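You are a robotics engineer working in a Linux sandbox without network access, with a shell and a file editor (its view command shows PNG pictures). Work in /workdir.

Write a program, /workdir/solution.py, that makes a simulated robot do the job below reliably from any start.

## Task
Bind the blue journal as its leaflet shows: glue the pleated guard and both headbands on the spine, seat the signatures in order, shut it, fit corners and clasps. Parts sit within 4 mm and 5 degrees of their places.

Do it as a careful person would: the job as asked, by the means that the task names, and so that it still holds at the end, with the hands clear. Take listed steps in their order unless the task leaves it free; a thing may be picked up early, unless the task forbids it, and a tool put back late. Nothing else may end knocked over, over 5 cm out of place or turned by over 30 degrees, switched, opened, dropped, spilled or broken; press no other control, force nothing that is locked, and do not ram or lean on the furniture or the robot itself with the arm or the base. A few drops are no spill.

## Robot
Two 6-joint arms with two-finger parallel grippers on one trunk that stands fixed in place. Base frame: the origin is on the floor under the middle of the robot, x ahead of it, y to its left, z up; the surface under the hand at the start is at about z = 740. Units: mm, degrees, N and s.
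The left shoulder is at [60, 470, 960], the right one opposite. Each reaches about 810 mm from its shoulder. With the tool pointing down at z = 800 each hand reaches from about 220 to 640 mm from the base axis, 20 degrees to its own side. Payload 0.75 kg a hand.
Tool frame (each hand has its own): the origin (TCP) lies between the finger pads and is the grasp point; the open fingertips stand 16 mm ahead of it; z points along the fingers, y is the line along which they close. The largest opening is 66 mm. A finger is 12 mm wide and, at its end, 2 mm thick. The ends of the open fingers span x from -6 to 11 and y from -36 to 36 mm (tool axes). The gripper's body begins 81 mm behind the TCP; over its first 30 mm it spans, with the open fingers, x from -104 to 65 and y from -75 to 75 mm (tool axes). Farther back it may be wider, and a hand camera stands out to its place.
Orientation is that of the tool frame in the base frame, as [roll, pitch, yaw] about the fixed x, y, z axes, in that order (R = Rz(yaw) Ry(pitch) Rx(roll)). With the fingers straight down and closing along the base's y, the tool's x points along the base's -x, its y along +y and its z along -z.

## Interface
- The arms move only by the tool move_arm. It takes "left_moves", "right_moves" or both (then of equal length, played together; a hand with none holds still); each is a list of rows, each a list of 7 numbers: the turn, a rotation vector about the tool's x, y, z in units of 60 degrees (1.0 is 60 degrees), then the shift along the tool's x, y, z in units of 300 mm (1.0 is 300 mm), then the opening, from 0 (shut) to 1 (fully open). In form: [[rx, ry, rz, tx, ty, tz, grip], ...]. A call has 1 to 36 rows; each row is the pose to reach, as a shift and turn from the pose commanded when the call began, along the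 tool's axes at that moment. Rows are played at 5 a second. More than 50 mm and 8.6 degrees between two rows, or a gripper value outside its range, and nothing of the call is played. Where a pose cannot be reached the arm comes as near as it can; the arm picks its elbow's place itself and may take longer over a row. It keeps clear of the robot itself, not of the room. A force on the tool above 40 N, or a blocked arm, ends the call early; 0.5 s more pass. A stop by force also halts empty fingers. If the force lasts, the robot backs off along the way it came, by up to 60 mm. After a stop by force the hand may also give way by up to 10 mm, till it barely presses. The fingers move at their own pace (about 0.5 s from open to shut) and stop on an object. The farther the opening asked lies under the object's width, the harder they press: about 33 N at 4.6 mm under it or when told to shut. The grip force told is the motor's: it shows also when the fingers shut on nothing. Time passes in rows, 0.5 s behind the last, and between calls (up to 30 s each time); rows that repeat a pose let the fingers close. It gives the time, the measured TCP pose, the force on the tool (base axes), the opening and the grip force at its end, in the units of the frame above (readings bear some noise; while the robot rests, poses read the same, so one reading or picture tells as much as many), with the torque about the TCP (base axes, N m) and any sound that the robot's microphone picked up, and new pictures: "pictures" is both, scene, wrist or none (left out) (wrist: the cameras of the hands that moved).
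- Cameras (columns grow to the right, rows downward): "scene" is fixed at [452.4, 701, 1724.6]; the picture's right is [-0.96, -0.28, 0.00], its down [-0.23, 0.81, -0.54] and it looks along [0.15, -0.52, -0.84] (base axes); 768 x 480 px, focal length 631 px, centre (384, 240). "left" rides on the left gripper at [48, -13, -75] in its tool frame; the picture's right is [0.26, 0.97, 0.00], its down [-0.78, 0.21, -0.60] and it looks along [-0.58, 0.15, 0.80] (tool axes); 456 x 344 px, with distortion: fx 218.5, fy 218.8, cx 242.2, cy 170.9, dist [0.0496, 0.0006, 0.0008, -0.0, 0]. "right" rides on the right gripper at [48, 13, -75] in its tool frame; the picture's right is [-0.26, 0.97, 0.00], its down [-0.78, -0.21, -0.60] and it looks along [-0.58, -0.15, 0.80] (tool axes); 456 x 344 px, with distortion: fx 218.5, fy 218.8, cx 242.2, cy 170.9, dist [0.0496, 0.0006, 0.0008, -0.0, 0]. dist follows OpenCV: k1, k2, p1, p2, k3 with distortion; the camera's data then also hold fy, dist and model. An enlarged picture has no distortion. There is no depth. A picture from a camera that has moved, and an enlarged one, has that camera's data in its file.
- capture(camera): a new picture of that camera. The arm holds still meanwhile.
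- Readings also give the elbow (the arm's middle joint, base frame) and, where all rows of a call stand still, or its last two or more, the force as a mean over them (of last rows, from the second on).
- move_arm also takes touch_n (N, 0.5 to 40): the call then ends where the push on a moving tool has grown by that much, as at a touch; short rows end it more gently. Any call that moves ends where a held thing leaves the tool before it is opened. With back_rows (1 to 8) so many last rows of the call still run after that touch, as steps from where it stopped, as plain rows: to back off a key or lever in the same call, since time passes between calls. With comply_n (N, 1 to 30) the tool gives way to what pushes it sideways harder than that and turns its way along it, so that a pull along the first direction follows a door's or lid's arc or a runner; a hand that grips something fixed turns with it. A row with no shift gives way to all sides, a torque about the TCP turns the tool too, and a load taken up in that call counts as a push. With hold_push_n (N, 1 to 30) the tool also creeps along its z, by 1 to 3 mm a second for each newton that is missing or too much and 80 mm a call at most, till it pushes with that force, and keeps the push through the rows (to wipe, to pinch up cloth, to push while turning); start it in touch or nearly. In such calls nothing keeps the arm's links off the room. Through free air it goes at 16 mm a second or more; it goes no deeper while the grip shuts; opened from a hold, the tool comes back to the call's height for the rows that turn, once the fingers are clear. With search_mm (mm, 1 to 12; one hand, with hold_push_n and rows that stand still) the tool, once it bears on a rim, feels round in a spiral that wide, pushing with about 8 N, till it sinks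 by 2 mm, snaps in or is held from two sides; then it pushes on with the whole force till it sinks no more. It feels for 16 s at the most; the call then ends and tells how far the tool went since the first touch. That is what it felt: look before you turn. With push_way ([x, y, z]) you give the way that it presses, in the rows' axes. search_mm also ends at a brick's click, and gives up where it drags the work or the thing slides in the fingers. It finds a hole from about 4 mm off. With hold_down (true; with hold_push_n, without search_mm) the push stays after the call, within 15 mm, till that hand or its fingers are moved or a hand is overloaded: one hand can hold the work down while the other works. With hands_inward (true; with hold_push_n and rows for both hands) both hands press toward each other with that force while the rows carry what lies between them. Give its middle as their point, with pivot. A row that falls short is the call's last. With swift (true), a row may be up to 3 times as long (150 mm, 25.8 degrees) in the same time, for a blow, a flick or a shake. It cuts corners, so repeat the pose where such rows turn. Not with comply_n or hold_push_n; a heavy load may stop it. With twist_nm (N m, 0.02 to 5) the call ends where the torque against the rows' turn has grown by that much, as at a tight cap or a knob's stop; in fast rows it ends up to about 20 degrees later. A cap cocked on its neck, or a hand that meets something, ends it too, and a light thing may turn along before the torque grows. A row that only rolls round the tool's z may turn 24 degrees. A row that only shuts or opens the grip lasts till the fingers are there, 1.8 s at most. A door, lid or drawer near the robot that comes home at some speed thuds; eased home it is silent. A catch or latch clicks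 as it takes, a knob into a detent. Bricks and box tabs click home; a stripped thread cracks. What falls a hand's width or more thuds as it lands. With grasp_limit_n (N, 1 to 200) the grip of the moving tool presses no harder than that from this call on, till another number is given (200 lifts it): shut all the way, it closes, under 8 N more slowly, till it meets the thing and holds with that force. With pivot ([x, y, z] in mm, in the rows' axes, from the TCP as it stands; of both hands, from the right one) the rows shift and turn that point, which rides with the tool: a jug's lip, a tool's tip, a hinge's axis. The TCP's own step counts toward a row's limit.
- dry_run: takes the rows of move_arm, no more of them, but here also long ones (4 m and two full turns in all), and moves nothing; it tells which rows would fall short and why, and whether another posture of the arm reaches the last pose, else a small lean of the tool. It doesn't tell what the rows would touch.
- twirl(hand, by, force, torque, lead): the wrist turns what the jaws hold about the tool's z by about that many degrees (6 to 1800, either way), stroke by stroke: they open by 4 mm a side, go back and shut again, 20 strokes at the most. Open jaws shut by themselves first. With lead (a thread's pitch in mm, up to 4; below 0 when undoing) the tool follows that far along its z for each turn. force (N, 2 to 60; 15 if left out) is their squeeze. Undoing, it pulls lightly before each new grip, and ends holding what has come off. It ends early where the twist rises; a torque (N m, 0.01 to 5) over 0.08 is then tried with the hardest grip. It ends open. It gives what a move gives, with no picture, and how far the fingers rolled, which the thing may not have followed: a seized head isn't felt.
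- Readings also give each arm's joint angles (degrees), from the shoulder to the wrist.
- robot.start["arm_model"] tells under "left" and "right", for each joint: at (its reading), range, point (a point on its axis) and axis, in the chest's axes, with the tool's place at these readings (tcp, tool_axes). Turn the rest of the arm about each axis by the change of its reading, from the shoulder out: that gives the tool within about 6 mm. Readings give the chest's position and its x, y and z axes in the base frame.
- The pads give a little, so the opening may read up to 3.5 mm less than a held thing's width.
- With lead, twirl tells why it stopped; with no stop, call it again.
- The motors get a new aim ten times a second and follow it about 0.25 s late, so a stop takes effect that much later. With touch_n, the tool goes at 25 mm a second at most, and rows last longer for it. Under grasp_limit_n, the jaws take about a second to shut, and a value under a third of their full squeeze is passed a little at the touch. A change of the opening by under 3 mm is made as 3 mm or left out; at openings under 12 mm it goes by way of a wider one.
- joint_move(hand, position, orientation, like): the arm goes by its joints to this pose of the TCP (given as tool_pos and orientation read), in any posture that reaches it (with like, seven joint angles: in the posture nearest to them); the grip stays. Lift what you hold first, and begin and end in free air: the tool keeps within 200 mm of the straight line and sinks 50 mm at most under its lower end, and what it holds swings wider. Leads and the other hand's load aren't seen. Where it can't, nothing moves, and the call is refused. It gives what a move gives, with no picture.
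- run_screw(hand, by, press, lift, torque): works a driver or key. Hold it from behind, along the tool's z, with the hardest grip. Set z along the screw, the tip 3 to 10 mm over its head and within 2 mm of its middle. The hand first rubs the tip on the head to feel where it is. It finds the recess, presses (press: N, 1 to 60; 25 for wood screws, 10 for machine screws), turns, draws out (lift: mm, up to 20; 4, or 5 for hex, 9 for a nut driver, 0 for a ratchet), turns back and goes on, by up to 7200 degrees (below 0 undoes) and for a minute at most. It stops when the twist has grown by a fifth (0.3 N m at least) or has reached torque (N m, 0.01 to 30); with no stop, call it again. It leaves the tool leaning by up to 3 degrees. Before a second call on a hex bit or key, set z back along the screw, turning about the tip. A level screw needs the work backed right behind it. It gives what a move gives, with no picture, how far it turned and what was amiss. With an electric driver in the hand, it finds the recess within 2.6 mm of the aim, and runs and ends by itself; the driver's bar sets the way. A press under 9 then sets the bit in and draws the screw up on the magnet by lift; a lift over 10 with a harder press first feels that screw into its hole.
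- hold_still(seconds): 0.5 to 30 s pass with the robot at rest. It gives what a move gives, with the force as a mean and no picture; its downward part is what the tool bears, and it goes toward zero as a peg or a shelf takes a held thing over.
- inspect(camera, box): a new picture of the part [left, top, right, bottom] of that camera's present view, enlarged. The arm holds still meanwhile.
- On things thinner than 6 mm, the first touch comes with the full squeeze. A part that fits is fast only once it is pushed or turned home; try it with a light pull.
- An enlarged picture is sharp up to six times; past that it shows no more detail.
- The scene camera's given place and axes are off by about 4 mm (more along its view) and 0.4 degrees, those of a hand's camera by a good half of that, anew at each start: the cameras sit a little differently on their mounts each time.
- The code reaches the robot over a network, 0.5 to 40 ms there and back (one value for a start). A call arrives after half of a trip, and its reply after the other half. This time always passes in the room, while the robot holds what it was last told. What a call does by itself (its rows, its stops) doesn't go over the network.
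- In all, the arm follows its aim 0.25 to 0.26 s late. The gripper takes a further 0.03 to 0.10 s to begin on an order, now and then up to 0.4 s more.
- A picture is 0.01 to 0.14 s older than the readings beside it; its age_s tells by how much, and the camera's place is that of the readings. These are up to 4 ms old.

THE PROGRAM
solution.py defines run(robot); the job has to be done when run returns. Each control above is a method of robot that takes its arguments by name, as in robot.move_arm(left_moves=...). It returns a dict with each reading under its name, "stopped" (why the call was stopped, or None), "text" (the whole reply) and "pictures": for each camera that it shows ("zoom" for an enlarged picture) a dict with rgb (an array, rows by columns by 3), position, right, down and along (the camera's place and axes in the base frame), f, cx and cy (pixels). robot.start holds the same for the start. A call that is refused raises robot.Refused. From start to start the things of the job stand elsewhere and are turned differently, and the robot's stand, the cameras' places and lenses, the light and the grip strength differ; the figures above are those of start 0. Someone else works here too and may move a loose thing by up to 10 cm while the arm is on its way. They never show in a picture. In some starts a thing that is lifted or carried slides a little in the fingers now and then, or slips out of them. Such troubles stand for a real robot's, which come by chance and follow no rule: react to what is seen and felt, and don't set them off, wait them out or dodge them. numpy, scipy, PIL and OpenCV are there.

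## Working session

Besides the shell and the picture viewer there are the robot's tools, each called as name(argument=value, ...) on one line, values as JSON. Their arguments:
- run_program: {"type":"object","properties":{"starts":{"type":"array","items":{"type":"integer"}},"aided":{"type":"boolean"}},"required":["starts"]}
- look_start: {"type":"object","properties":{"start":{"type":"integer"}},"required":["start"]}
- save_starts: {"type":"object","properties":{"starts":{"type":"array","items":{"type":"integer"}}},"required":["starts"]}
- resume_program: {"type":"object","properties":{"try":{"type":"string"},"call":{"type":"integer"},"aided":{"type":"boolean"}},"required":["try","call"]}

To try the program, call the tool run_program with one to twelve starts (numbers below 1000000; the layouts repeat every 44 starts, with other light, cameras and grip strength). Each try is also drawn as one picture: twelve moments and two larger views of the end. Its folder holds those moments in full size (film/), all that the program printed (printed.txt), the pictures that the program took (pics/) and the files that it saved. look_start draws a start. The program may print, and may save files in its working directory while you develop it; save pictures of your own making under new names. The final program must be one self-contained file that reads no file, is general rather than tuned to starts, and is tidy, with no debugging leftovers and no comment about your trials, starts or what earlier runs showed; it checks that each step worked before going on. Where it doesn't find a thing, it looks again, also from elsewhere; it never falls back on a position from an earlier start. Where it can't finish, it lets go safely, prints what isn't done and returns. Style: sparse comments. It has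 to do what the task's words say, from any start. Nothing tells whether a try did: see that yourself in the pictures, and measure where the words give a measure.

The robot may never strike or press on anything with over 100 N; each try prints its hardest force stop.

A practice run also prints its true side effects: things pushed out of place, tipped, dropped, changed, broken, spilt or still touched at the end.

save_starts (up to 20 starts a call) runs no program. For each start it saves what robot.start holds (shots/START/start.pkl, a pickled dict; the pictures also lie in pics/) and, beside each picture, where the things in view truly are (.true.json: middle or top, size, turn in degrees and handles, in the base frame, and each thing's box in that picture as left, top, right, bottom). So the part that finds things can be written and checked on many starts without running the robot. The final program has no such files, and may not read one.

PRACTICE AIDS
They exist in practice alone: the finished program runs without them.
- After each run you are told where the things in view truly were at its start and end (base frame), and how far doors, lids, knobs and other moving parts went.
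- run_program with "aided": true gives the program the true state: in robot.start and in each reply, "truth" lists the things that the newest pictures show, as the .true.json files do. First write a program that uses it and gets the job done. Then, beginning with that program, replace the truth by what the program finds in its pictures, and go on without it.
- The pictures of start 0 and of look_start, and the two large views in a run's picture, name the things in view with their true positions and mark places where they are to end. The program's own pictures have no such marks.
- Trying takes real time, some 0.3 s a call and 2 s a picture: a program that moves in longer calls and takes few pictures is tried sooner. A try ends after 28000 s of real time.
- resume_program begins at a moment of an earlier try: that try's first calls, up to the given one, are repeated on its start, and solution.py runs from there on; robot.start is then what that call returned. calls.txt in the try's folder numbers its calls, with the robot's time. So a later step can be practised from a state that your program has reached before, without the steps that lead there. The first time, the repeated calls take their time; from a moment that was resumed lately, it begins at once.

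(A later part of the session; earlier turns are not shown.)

```bash
cd /workdir && sed -n 1,300p src/i_job.py
```

```text
# ---------------------------------------------------------------- the job

# The lines of glue for each place on the spine, and how far the bottle leans outward there to clear the guard.
BEADS = {'guard': [((-65, 8), (65, 8), 0), ((-65, -8), (65, -8), 0)],
         **{('band', way): [((81 * way, -13), (81 * way, 14), 25 * way)] for way in (1, -1)}}
OPEN_TIME = 250
# How far over its place a headband is at most meant to be let go, for the fingers to clear the guard.
BAND_DROP = {1: 5.5, -1: 3.5}
HALF_TURN = pose(R=rot(180 * Z))
WORKING_REACH = 560
SHUT = 90.3
# Parts that may shift where they sit are too unsure to find a camera by.
NO_MARK = spread(1.2, 1)


def amiss(part, goals):
    """How far a part is from the nearest of its goals, in mm and degrees."""
    return min(((np.linalg.norm(part.middle - apply(T, part.shape.middle)), np.linalg.norm(gap_between(part.T, T)[3:]))
                for T in goals), key=sum)


class Job(Handler):
    def __init__(self, robot):
        super().__init__(robot)
        small = spread((0.7, 0.7, 0.3), 0.7)
        for y, (x, yaw) in product(STANDS, ((-140, 180), (-50, 0))):
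            self.add('corner', CORNER, pose([x, y, 14], rot(yaw * Z)), small, spread(0.15, 0.3))
        self.bottle = self.add('glue bottle', BOTTLE, pose([*HOLDER, DECK + 12.3]), spread((0.7, 0.7, 0.3), (1, 1, 0.01)))
        self.signatures = [self.add(f'{colour} signature', SIGNATURES[colour], pose([-10, y, DECK]),
                                    spread((2, 0.6, 0.05), (3, 0.05, 0.4)), spread((0.4, 0.1, 0.02), (0.4, 0.01, 0.1)))
                           for colour, y in zip(ORDER, RACK)]
        self.home, self.upset, self.glued = None, False, {}
        self.fitted, self.flaws = {}, []

    def steps(self):
        steps = [('finding the binding board', self.begin), ('tidying the parts', partial(self.attempt, self.tidy, 3)),
                 ('laying out guard and headbands', self.lay_out), ('the pleated guard', self.fit_guard)]
        steps += [('a headband', partial(self.fit_band, way)) for way in (1, -1)]
        steps += [(f'the {colour} signature', partial(self.seat, k)) for k, colour in enumerate(ORDER)]
        steps += [(f'shutting the {cover.name}', partial(self.shut, hand, cover)) for hand, cover in zip(self.hands, self.covers)]
        steps += [('a clasp', partial(self.fit_clasp, x)) for x in (32, -32)]
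        steps += [('a corner', partial(self.fit_corner, cover, way)) for cover in self.covers for way in (1, -1)]
        return steps + [('the last squaring of the boards', partial(self.square, 89))]

    # -- getting ready

    def begin(self):
        for hand in self.hands:
            hand.find_mount()
        self.find(self.board, self.marks(), 240, (-8, -4, 0, 4, 8))
        self.park()
        self.find_board(8, (0,))
        self.table.T = self.board.T
        self.read_rack(self.signatures)

    def tidy(self):
        """Parts that would be pushed aside or be hard to get at once the binding board is moved go to free places on it.

        The guard, which needs the most room, goes first; those behind the board can wait."""
        self.put_away()
        for _ in range(3):
            self.survey()
            parts = [part for part in self.things() if part.shape in LOOSE and part.parent is self.board]
            for part in sorted(parts, key=lambda part: part.shape is not GUARD):
                x = apply(part.local, part.shape.middle)[0]
                if part in self.parts and (not self.settled(part) or (x < -100 and self.cramped(part))):
                    self.rearrange(part, 12 if x > 100 else np.inf)
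            if all(part in self.parts for part in parts):
                break

    def need(self, shapes):
        """Makes sure that the loose parts of these kinds are known; they show best where the binding board stood at first."""
        self.survey(shapes)
        for shape in self.missing(shapes):
            self.slide_back()
            self.tidy()
            raise Trouble(f'a {LOOSE[shape][0]} was not to be found')

    def cramped(self, part):
        now, self.board.T = self.board.T, self.berth(self.right)
        plan = self.plan(self.right, part, [part.T])
        self.board.T = now
        return plan.awkwardness > 5

    def berth(self, hand):
        """A place for the binding board where the hand reaches the spine well."""
        if np.linalg.norm((self.board.p - shoulder(hand.side))[:2]) < WORKING_REACH + 22:
            return self.board.T
        x = max(self.table.p[0] - 115, 365)
        y = shoulder(1)[1] - np.sqrt(WORKING_REACH ** 2 - min(x - shoulder(1)[0], 480) ** 2)
        return pose([x, hand.side * y * (y > 20), LEVEL])

    def station(self, hand):
        if not np.allclose(self.berth(hand), self.board.T):
            self.put_away()
            self.home = self.board.T if self.home is None else self.home
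            self.drag(self.berth(hand))

    def spare(self, shape):
        """The parts of that kind that are not fitted yet; one that sits badly comes before the others."""
        parts = [part for part in self.of(shape) if part not in self.fitted.values()]
        return [part for part in parts if part.parent is self.spine] or parts

    def ready(self, shape, goals, count=1):
        """Plans, best first, to bring that many spare parts to one of the goals; awkward parts are laid down afresh."""
        for limit in (6, 9, np.inf, np.inf):
            self.need({shape} & set(LOOSE))
            plans = sorted(((self.plan(self.right, part, goals, yielding=self.covers * (shape is CLASP)), part) for part in self.spare(shape)),
                           key=lambda option: option[0].cost)[:count]
            awkward = [part for plan, part in plans if plan.awkwardness >= limit or (shape in LOOSE and part.R[2, 2] < 0.999)]
            if plans and not awkward:
                return plans
            if shape in LOOSE and not any(self.rearrange(part) for part in awkward) and limit > 6:
                self.doubt(awkward[0])
        if shape in LOOSE:
            self.slide_back()
            self.tidy()
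        raise Trouble('there is no way to take the part')

    def band_goals(self, way, up=0):
        """A headband stands against the guard's end."""
        x = 79.7 + max(way * sum(guard.local[0, 3] for guard in self.of(GUARD) if guard.parent is self.spine), 0)
        return [self.spine.T @ pose([way * x, 0, up]) @ turn for turn in (np.eye(4), HALF_TURN)]

    def guard_goals(self):
        return [self.spine.T, self.spine.T @ HALF_TURN]

    def lay_out(self):
        """Makes sure that guard and headbands can go straight on once the glue is laid."""
        self.station(self.right)
        self.put_away()
        self.need(LOOSE)
        self.ready(GUARD, self.guard_goals())
        dummy = Body('guard', GUARD, parent=self.spine)
        self.obstacles.append(dummy)
        try:
            self.ready(BAND, self.band_goals(1, BAND_DROP[1]))
            self.ready(BAND, self.band_goals(-1, BAND_DROP[-1]), 2)
        finally:
            self.obstacles.remove(dummy)

    # -- the steps

    def put_away(self, but=None):
        """Puts back what the hands hold, unless it is of that kind."""
        for hand in self.hands:
            part = hand.held
            if part and part.shape is not but:
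                self.set_down(hand, self.place_for(hand) if part.shape in LOOSE else part.origin, 40 if part is self.bottle else 24)

    def fetch(self, shape, goals):
        """Gets a part of that kind into the right hand; gives the index of the goal that suits the grip."""
        hand = self.right
        self.station(hand)
        self.put_away(but=shape)
        if hand.held:
            poses = [goal @ inv(hand.held.local) for goal in goals()]
            for k in np.argsort([strain(hand, T) for T in poses]):
                if strain(hand, poses[k]) < 40 and self.room(hand, poses[k], but=[hand.held] + self.covers, most=1) > -1:
                    return k
            self.put_away()
        plan, part = self.ready(shape, goals())[0]
        self.take(hand, part, plan.grip, *((15, 50) if shape is BOTTLE else ()))
        return plan.goal

    def glue_age(self, place):
        return self.right.reply['clock'] - min(self.glued.get(bead, -np.inf) for bead in BEADS[place])

    def glue(self, places):
        for bead in (bead for place in places for bead in BEADS[place]):
            if self.right.reply['clock'] - self.glued.get(bead, -np.inf) > 70:
                for height in (1.5, 0.7, 0):
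                    self.lay_bead(bead, height)
                    laid = self.right.reply['clock']
                    if self.shows_glue(bead):
                        break
                else:
                    self.flaws.append('the glue does not show everywhere')
                self.glued[bead] = laid
        self.put_away()

    def lay_bead(self, bead, height):
        """The nozzle leaves slantwise: glue on the guard's end would catch the headband before it is down."""
        hand, (A, B) = self.right, (np.r_[end, height] for end in bead[:2])
        turns, run = [rot(bead[2] * Y) @ rot(yaw * Z) for yaw in range(0, 360, 15)], 5 * unit(B - A)
        R = turns[self.fetch(BOTTLE, lambda: [self.spine.T @ pose(B, R) for R in turns])]
        self.bring(hand, lambda: self.spine.T @ pose(A - run, R), 5, self.of(GUARD) * bool(bead[2]), 1.5 * run - 7 * Z)
        at = lambda p: self.spine.T @ pose(p, R) @ inv(self.bottle.local)
        for p in (A - run / 2 + 2.5 * Z, A):
            hand.step(at(p))
            hand.adapt(0.4)
        for p in np.linspace(A, B, int(np.linalg.norm(B - A) / 17) + 2)[1:]:
            hand.line(at(p), 3)
            self.note('down', None, miss=np.r_[p[0] + p[1], hand.tool.p - hand.meant[:3, 3]])
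            hand.adapt(0.4)
        hand.shift(10 * self.spine.R @ rot(1.5 * bead[2] * Y) @ Z, 4)
        hand.shift(18 * Z, 8)
        self.travel(hand, self.hover(hand, at(B - 45 * Y), 35))

    def shows_glue(self, bead):
        """Whether the picture ripples along the bead, as it doesn't on bare paper."""
        def ripples(A, B, pieces):
            lines = np.linspace(A, B, int(2 * np.linalg.norm(B - A))) + np.outer([-2, 0, 2], np.cross(Z, unit(B - A)))[:, None]
            blue = np.log(view.sample(view.project(apply(self.spine.T, lines))[0])[..., 2] + 14)
            return sorted(piece.mean(1).max() for piece in np.array_split(np.abs(blue - cv2.blur(blue, (15, 1))), pieces, 1))

        A, B = (np.r_[end, 1] for end in bead[:2])
        bare = np.array([(A + B) / 2 * [0.7, 0, 0] + [x, 37, 0] for x in (-20, 20)])
        eyes = self.watch(self.right, apply(self.spine.T, (A + B) / 2), self.right.meant, 70 + 1.3 * max(bead[2], 0))
        spots = [apply(self.spine.T, np.vstack([A, B, bare])), self.bottle.corners]
        view, pieces = self.see(eyes[::-1], self.bottle, [self.spine], spots).views[1], 2 if bead[2] else 5
        self.note('glue', view, bead=1000 * np.array(ripples(A, B, pieces)), bare=1000 * np.array(ripples(*bare, 3)))
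        return ripples(A, B, pieces)[(pieces - 1) // 2] > 2 * ripples(*bare, 3)[1] + 0.003

    def fit(self, place, shape, goals, put_on, also=(), drop=0):
        """Fits a part of that kind at one of the goals, which are one and the same place turned about.

        put_on(goal, tries) brings it to where it can be let go, drop over the goal, and tells whether that worked."""
        hand, glued = self.right, place in BEADS
        if place not in self.fitted:
            if glued and self.glue_age(place) > OPEN_TIME - 75:
                self.glue([other for other in BEADS if other not in self.fitted and (other == 'guard') == (place == 'guard')])
            k = self.fetch(shape, lambda: [above(T, drop) for T in goals()])
            part, goal = hand.held, lambda: goals()[k]
            for tries in range(3):
                if put_on(goal, tries):
                    break
                hand.shift(((goal() @ inv(part.local))[2, 3] + 32 - hand.meant[2, 3]) * Z, 5)
            else:
                raise Trouble(f'the {part.name} did not go on')
            if glued and self.glue_age(place) > OPEN_TIME:
                raise Trouble('the glue has stood too long')
            self.note('letgo', None, part=part, miss=gap_between(part.T, goal()), age=self.glue_age(place) if glued else 0)
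            self.spine.cov = self.spine.cov + FLAT * (shape is BAND)
            self.fitted[place] = part
            self.release(hand, self.spine)
            part.T = nudge(goal(), gap_between(part.T, goal()) * [1, 1, 0, 0, 0, 1])
        self.verify(place, goals, also)

    def verify(self, place, goals, also):
        """Looks at how a part sits, and from elsewhere if it seems not to. One that is stuck nearly right has to stay."""
        hand, part, glued = self.right, self.fitted[place], place in BEADS
        landed, tilt = part.local, 0.3 if glued else 1.5
        part.play, part.stray = spread((0.2, 0.2, 0.05), (0.03, 0.03, 0.2)), spread(4, 10)
        for yaw in (70, 35):
            part.local, part.cov = landed, spread((1, 1, 0.6), (tilt, tilt, 1))
            eyes = self.watch(hand, part.middle, hand.meant, yaw)
            seen = self.look(eyes, [part, self.spine, *also], close_ups(part.shape, [part.T])).share(part)
            mm, degrees = amiss(part, goals())
            self.note('fitted', None, part=part, share=seen, mm=mm, degrees=degrees)
            if part.shape is not GUARD:
                part.cov = NO_MARK
            if seen > 0.3 and mm < 3.7 and degrees < (8 if part.shape is CORNER else 4.7):
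                return
            hand.line(self.hover(hand, hand.meant, 25), 10)
        if glued and seen > 0.3 and mm < 8 and degrees < 30:
            return self.flaws.append(f'the {part.name} is not quite in its place')
        del self.fitted[place]
        if seen <= 0.3:
            part.attach(self.board)
            self.doubt(part)
        raise Trouble(f'the {part.name} does not sit right')

    def fit_guard(self):
        hand = self.right

        def put_on(goal, tries):
            """It drops the last bit, so that it lies flat when the glue takes; the arm is relaxed lest it creep on meanwhile."""
            self.bring(hand, goal, 11)
            for limit in np.linspace(0.4, 1, 6) + tries / 2:
                T = above(goal() @ inv(hand.held.local), 5)
                hand.settle(T, -7 * Z, tries=1)
                hand.relax()
                miss = gap_between(T, hand.tool.T)
                self.note('down', None, miss=np.r_[limit, -miss[:3]])
                if np.linalg.norm(miss * [0.5, 1, 0.2, 0.3, 0.3, 0.6]) < limit:
                    return True
            return False

        self.fit('guard', GUARD, self.guard_goals, put_on, drop=5)
        guard = self.fitted['guard']
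        if abs(heading(guard.local)) > 90:
            guard.local = guard.local @ HALF_TURN
        guard.play, guard.stray = spread(0.03, 0.03), spread(1, 1)

    def fit_band(self, way):
        hand, guards = self.right, self.of(GUARD)

        def put_on(goal, tries):
            """It comes down as low as the fingers clear the guard, and a little off that; touching it, it would tip when let go."""
            outward = way * self.spine.R[:, 0]
            at = lambda: pose(np.clip(1 + way * guards[0].local[0, 3], 0, 1) * outward) @ goal() @ inv(hand.held.local)
            self.bring(hand, lambda: pose(2.5 * outward) @ goal(), 21, guards)
            drop = next((up for up in np.arange(4, 7.5, 0.5) if self.room(hand, above(at(), up), but=[hand.held], most=1) > 0.1), 7.5)
            return self.lower(hand, at(), drop) < 4 and self.edge_over(hand, at()) < (1.4, 2, np.inf)[tries]

        self.fit(('band', way), BAND, lambda: self.band_goals(way), put_on, guards, BAND_DROP[way])
```

```bash
cd /workdir && sed -n 300,570p src/i_job.py
```

```text
    def slip_on(self, goal, tries, up, cover=None, aside=0 * X):
        """Lowers a corner over that board's edge, or a clasp over both; it draws what it holds upright on the way."""
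        hand = self.right
        target = lambda: pose((1 + 0.6 * tries) * aside) @ goal()
        self.bring(hand, target, up, self.covers)
        for board in [cover] if cover else self.covers:
            self.swung(board, SHUT if cover else max(self.angle(board), SHUT))
        return self.lower(hand, target() @ inv(hand.held.local), 0) < 5 + 2 * tries

    def bound(self):
        """Whether a clasp holds the boards."""
        return any(part.shape is CLASP for part in self.fitted.values())

    def fore_edge(self):
        return np.mean([apply(cover.T, [0, 112.3, -2]) for cover in self.covers], 0)

    def fit_clasp(self, x):
        """Unclasped boards slowly sink outward, so they are squared when the first clasp lies ready."""
        goals = lambda: [pose(self.fore_edge(), self.spine.R) @ pose(x * X) @ turn for turn in (np.eye(4), HALF_TURN)]
        if not self.bound():
            self.station(self.right)
            self.put_away()
            self.ready(CLASP, goals())
            self.square(89.4)
        self.fit(('clasp', x), CLASP, goals, partial(self.slip_on, up=24), self.covers)

    def fit_corner(self, cover, way):
        """It is kept a little off the board's end, where it would jam."""
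        place = pose([85 * way, 112, -2], rot(-90 * X) @ rot(90 * (1 - way) * Z))
        self.fit((cover, way), CORNER, lambda: [cover.T @ place], partial(self.slip_on, up=28, cover=cover, aside=way * cover.R[:, 0]), self.covers)
        self.fitted[cover, way].attach(cover)

    def seat(self, k):
        """One end goes into the pleat first and slides up to the guard's end wall; then the other end fits, too.

        It is pushed on where it rubs inside the pleat; if it lands on a fold, the next try is a little to one side."""
        hand, signature, guard = self.left, self.signatures[k], self.fitted['guard']
        way = 1 if self.spine.local[0, 3] < 0 else -1
        slot = lambda x, z, tilt, y=0: guard.T @ pose([way * (73 + x), PITCH * (2 - k) + y, z], rot(way * tilt * Y)) @ pose(-way * 73 * X)
        astray = lambda: apply(inv(slot(0, 0, 0)) @ signature.T, way * 73 * X)[1]
        self.station(hand)
        if signature not in self.fitted:
            if hand.held is not signature:
                plan = self.plan(hand, signature, [slot(0, 6, 2)], lift=45)
                if plan.grip is None:
                    raise Trouble(f'there is no way to take the {signature.name}')
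                self.take(hand, signature, plan.grip)
            for aside in (-0.6, -1.5, 0.8):
                entry = lambda: slot(-3.5, 9.5, 3.5, aside)
                self.bring(hand, entry, 14, [guard] * (k == 0), np.array([0, 5.0, -6]))
                for end in (0, -4):
                    short = self.lower(hand, entry() @ inv(signature.local), end, 7.5) + end
                    if not 4 < short < 7.5:
                        break
                blocked = short > 4 or abs(astray()) > PITCH / 2
                for waypoint in ((1, 9.5, 3.5), (1, 8, 0), (0.5, 5, 0)):
                    if not blocked:
                        hand.step(slot(*waypoint) @ inv(signature.local))
                        blocked = hand.tool.p[2] - hand.meant[2, 3] > 4
                self.note('seat', None, part=signature, miss=gap_between(signature.T, slot(0, 4.3, 0)), astray=astray(), aside=aside)
                if not blocked:
                    break
                hand.shift(25 * Z, 6)
            else:
                raise Trouble(f'the {signature.name} does not go in')
            self.fitted[signature] = signature
            self.release(hand, guard)
            signature.cov = spread(1, (3, 1, 1))
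        eyes = self.watch(hand, signature.middle, hand.meant)
        fit = self.look(eyes, [signature, self.spine], [signature.corners])
        signature.cov = NO_MARK
        mm, degrees = amiss(signature, [slot(0, 4.3, 0)])
        self.note('seated', None, part=signature, share=fit.share(signature), mm=mm, degrees=degrees, d=gap_between(signature.T, slot(0, 4.3, 0)))
        if mm > 4 or degrees > 5 or fit.share(signature) < 0.3:
            del self.fitted[signature]
            raise Trouble(f'the {signature.name} does not sit right')

    def hinge(self, cover):
        return pose(R=rot(180 * self.covers.index(cover) * Z)) @ pose(23 * Y)

    def angle(self, cover):
        return rotvec((inv(self.hinge(cover)) @ cover.local)[:3, :3])[0]

    def swung(self, cover, angle):
        cover.cov = cover.cov + cover.play * min((angle - self.angle(cover)) ** 2 / 2, 4)
        cover.local = self.hinge(cover) @ pose(R=rot(angle * X))

    def shut(self, hand, cover):
        """The lower finger of the open hand goes under the board's edge as a ramp and lifts it round."""
        def at(angle, manner, back=0, under=0):
            x, yaw, slope, roll = manner
            R = rot(yaw * hand.side * Z) @ rot(slope * X) @ np.c_[-X, -Z, -Y] @ rot(roll * Z)
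            tip = np.array([PINCH[0], -33 * np.sign(R[2, 1]), 16])
            p = rot(angle * X) @ [x * hand.side, 112 if angle < slope else 94, -4] + 18 * R[:, 2] * (angle < slope)
            return self.spine.T @ self.hinge(cover) @ pose(p - R @ tip - back * R[:, 2] - under * Z, R)

        def cost(manner):
            ease = min(hand.ease(at(angle, manner)) for angle in (0, 30, 60, 90))
            room = min(self.room(hand, at(first, manner, back, 3), 66) for back in (0, 15, 30))
            return 80 / max(ease, 0.01) + 3 / max(room, 0.01) + abs(manner[0]) / 30 + manner[1] / 20

        self.station(hand)
        first = min(max(self.angle(cover), 0), 80)
        manner = min(product((0, -20, -50, 20), (0, 15), (35, 40, 45), (0, 180)), key=cost)
        self.note('shut', None, manner=manner, cost=cost(manner))
        if self.apart(hand, at(90, manner)) < APART:
            self.travel(hand.mate, self.parking(hand.mate, [0]))
        hand.jaws(66)
        self.travel(hand, above(at(first, manner, 35, 3), 30))
        if self.measure_angle(hand, cover) < first - 5 or first + 5 < self.angle(cover) < 80:
            raise Trouble(f'the {cover.name} has swung')
        hand.settle(at(first, manner, 30, 3), tries=2)
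        hand.line(at(first, manner, 0, 3), 5)
        out = self.spine.R[:, 1] * hand.side
        for angles in np.array_split(np.linspace(first, 90, int((90 - first) / 2.5) + 2), 3):
            hand.follow([hand.joints_for(at(angle, manner)) for angle in angles])
        hand.step(at(SHUT + 0.3, manner))
        hand.shift(25 * out, 4)
        hand.shift(30 * Z)
        self.swung(cover, 89)
        if self.measure_angle(hand, cover) < 86:
            raise Trouble(f'the {cover.name} is not upright')

    def square(self, least):
        """Boards that lean outward, under that angle, are pressed upright between the fingers."""
        self.station(self.right)
        for slack in (0, 0.4, 1):
            for hand, cover, angle in zip(self.hands, self.covers, self.sight_boards()):
                if angle < 87.8 and not self.bound():
                    self.shut(hand, cover)
            if all(self.angle(cover) > least - slack for cover in self.covers):
                return
            self.press_boards(self.right)
        raise Trouble('the boards do not stay upright')

    def sight_boards(self):
        """Their angles, seen from the end of the journal."""
        T = self.viewpoint(self.right, apply(self.spine.T, [-85, 0, 50]), 190, 45, 0)
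        if T is None:
            raise Trouble('the end of the journal cannot be seen')
        self.travel(self.right, T)
        for body in [self.spine] + self.covers:
            body.cov = body.cov + 3 * body.play
        self.look([self.right], [self.spine] + self.covers, [apply(self.spine.T, box((-85, -60), 35, (-6, 116)))])
        self.note('square', None, angles=[self.angle(cover) for cover in self.covers])
        return [self.angle(cover) for cover in self.covers]

    def press_boards(self, hand):
        grip = self.plan(hand, self.spine, [self.spine.T], [Hold((0, 0, 107), Y, 54, 0)], yielding=self.covers).grip
        if grip is None:
            raise Trouble('there is no way to take the boards')
        at = lambda up: over(self.spine.T @ grip.pose, up)
        hand.jaws(66)
        eyes = self.approach(hand, self.hover(hand, at(0), 30), at(0)[:3, 3], at(0))
        hand.settle(at(20), tries=1)
        self.look(eyes, self.covers, [at(0)[:3, 3] + box(45, 45, 25)])
        hand.settle(pose((self.fore_edge() - self.spine.p) * [1, 1, 0]) @ at(20))
        if self.lower(hand, at(0), 0) < 5:
            for gap in (62, 58.3, 54.6):
                hand.jaws(gap)
        self.note('pressed', None, miss=gap_between(hand.tool.T, at(0)), gap=hand.gap)
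        hand.jaws(66)
        hand.line(self.hover(hand, at(0), 35), 6)
        for cover in self.covers:
            self.swung(cover, max(self.angle(cover), SHUT))

    def measure_angle(self, hand, cover):
        fit = self.look([hand], [cover, self.spine], [cover.corners])
        options = [(fit.share(cover), cover.local)]
        for angle in range(0, 96, 4) if fit.share(cover) < 0.45 else ():
            cover.local = self.hinge(cover) @ pose(R=rot(angle * X))
            prior = cover.T, 9 * turned(cover.play, self.spine.R)
            options.append((refine(fit.views, [cover], self.everything(), {cover: prior}).share() - 0.1, cover.local))
        cover.local = max(options, key=lambda option: option[0])[1]
        self.note('cover', None, share=fit.share(cover), angle=self.angle(cover))
        return self.angle(cover)

    # -- when things go wrong, and at the end

    def fallen(self, part):
        """Where to look for a part that has slipped: where it came from; a signature that was over the guard, in the pleat below."""
        part.attach(self.board)
        if part.shape not in LOOSE:
            place = part.origin
            if part in self.signatures and abs(apply(inv(self.spine.T), part.middle)[1]) < 4 * PITCH:
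                guard, self.fitted[part] = self.fitted['guard'], part
                part.attach(guard)
                place = pose([0, PITCH * np.clip(round(apply(part.local, 5 * Z)[1] / PITCH), -2, 2), 4.3])
            part.local, (part.cov, part.play), part.stray = place, part.seating, spread(6, 8)
        self.doubt(part)

    def withdraw(self, hand):
        """Up and away from the bench, wherever things may now be."""
        if hand.dropped:
            part, hand.held = hand.held, None
            self.fallen(part)
        if not hand.held and hand.grip == 0:
            hand.relax()
            hand.jaws(hand.gap + 7)
        hand.step(hand.tool.T)
        if self.bottom(hand, hand.tool.T) < self.top() + 20:
            hand.line(self.hover(hand, hand.meant, 45), 8)
            hand.line(self.raised(hand, hand.meant, self.top() + 25), 18)

    def recover(self):
        for hand in self.hands:
            self.withdraw(hand)
        self.park()
        before, lay, case = self.board.T, self.spine.local, [b for b in self.things() if b.rides(self.spine)]
        self.find_board(130, range(-21, 22, 3), case)
        if np.abs(gap_between(self.board.T, before)).max() > 5:
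            self.unsettle()
        self.find(self.spine, case, 110, range(-30, 31, 5))
        if np.abs(gap_between(self.spine.local, lay)).max() < 3:
            self.spine.local = lay
        self.spine.cov = self.spine.cov + self.spine.play
        self.upset = False

    def attempt(self, step, tries=7):
        for _ in range(tries):
            try:
                if self.upset:
                    self.recover()
                step()
                return True
            except (Trouble, self.robot.Refused, ValueError, LookupError) as trouble:
                print(f'Trouble: {trouble}')
                self.upset = True
        return False

    def slide_back(self):
        self.put_away()
        if self.home is not None and np.abs(gap_between(self.home, self.board.T)).max() > 15:
            self.drag(self.home)

    def let_go(self):
        """The last resort: what a hand still holds is lowered where it was taken."""
        for hand in self.hands:
            if hand.held:
                T = self.board.T @ hand.held.taken
                self.travel(hand, self.hover(hand, T, 40))
                self.lower(hand, T, 0)
                self.release(hand, self.board)

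    def work(self):
        steps, undone = self.steps(), []
        for k, (_, step) in enumerate(steps):
            if not self.attempt(step):
                undone = [name for name, _ in steps[k:]]
                break
        if not self.attempt(self.slide_back, 3):
            undone.append('putting things back')
            self.upset = False
            self.attempt(self.let_go, 2)
        self.attempt(self.park, 2)
        undone += self.flaws
        print('Not done: ' + '; '.join(undone) if undone else 'The journal is bound.')


def run(robot):
    Job(robot).work()
```

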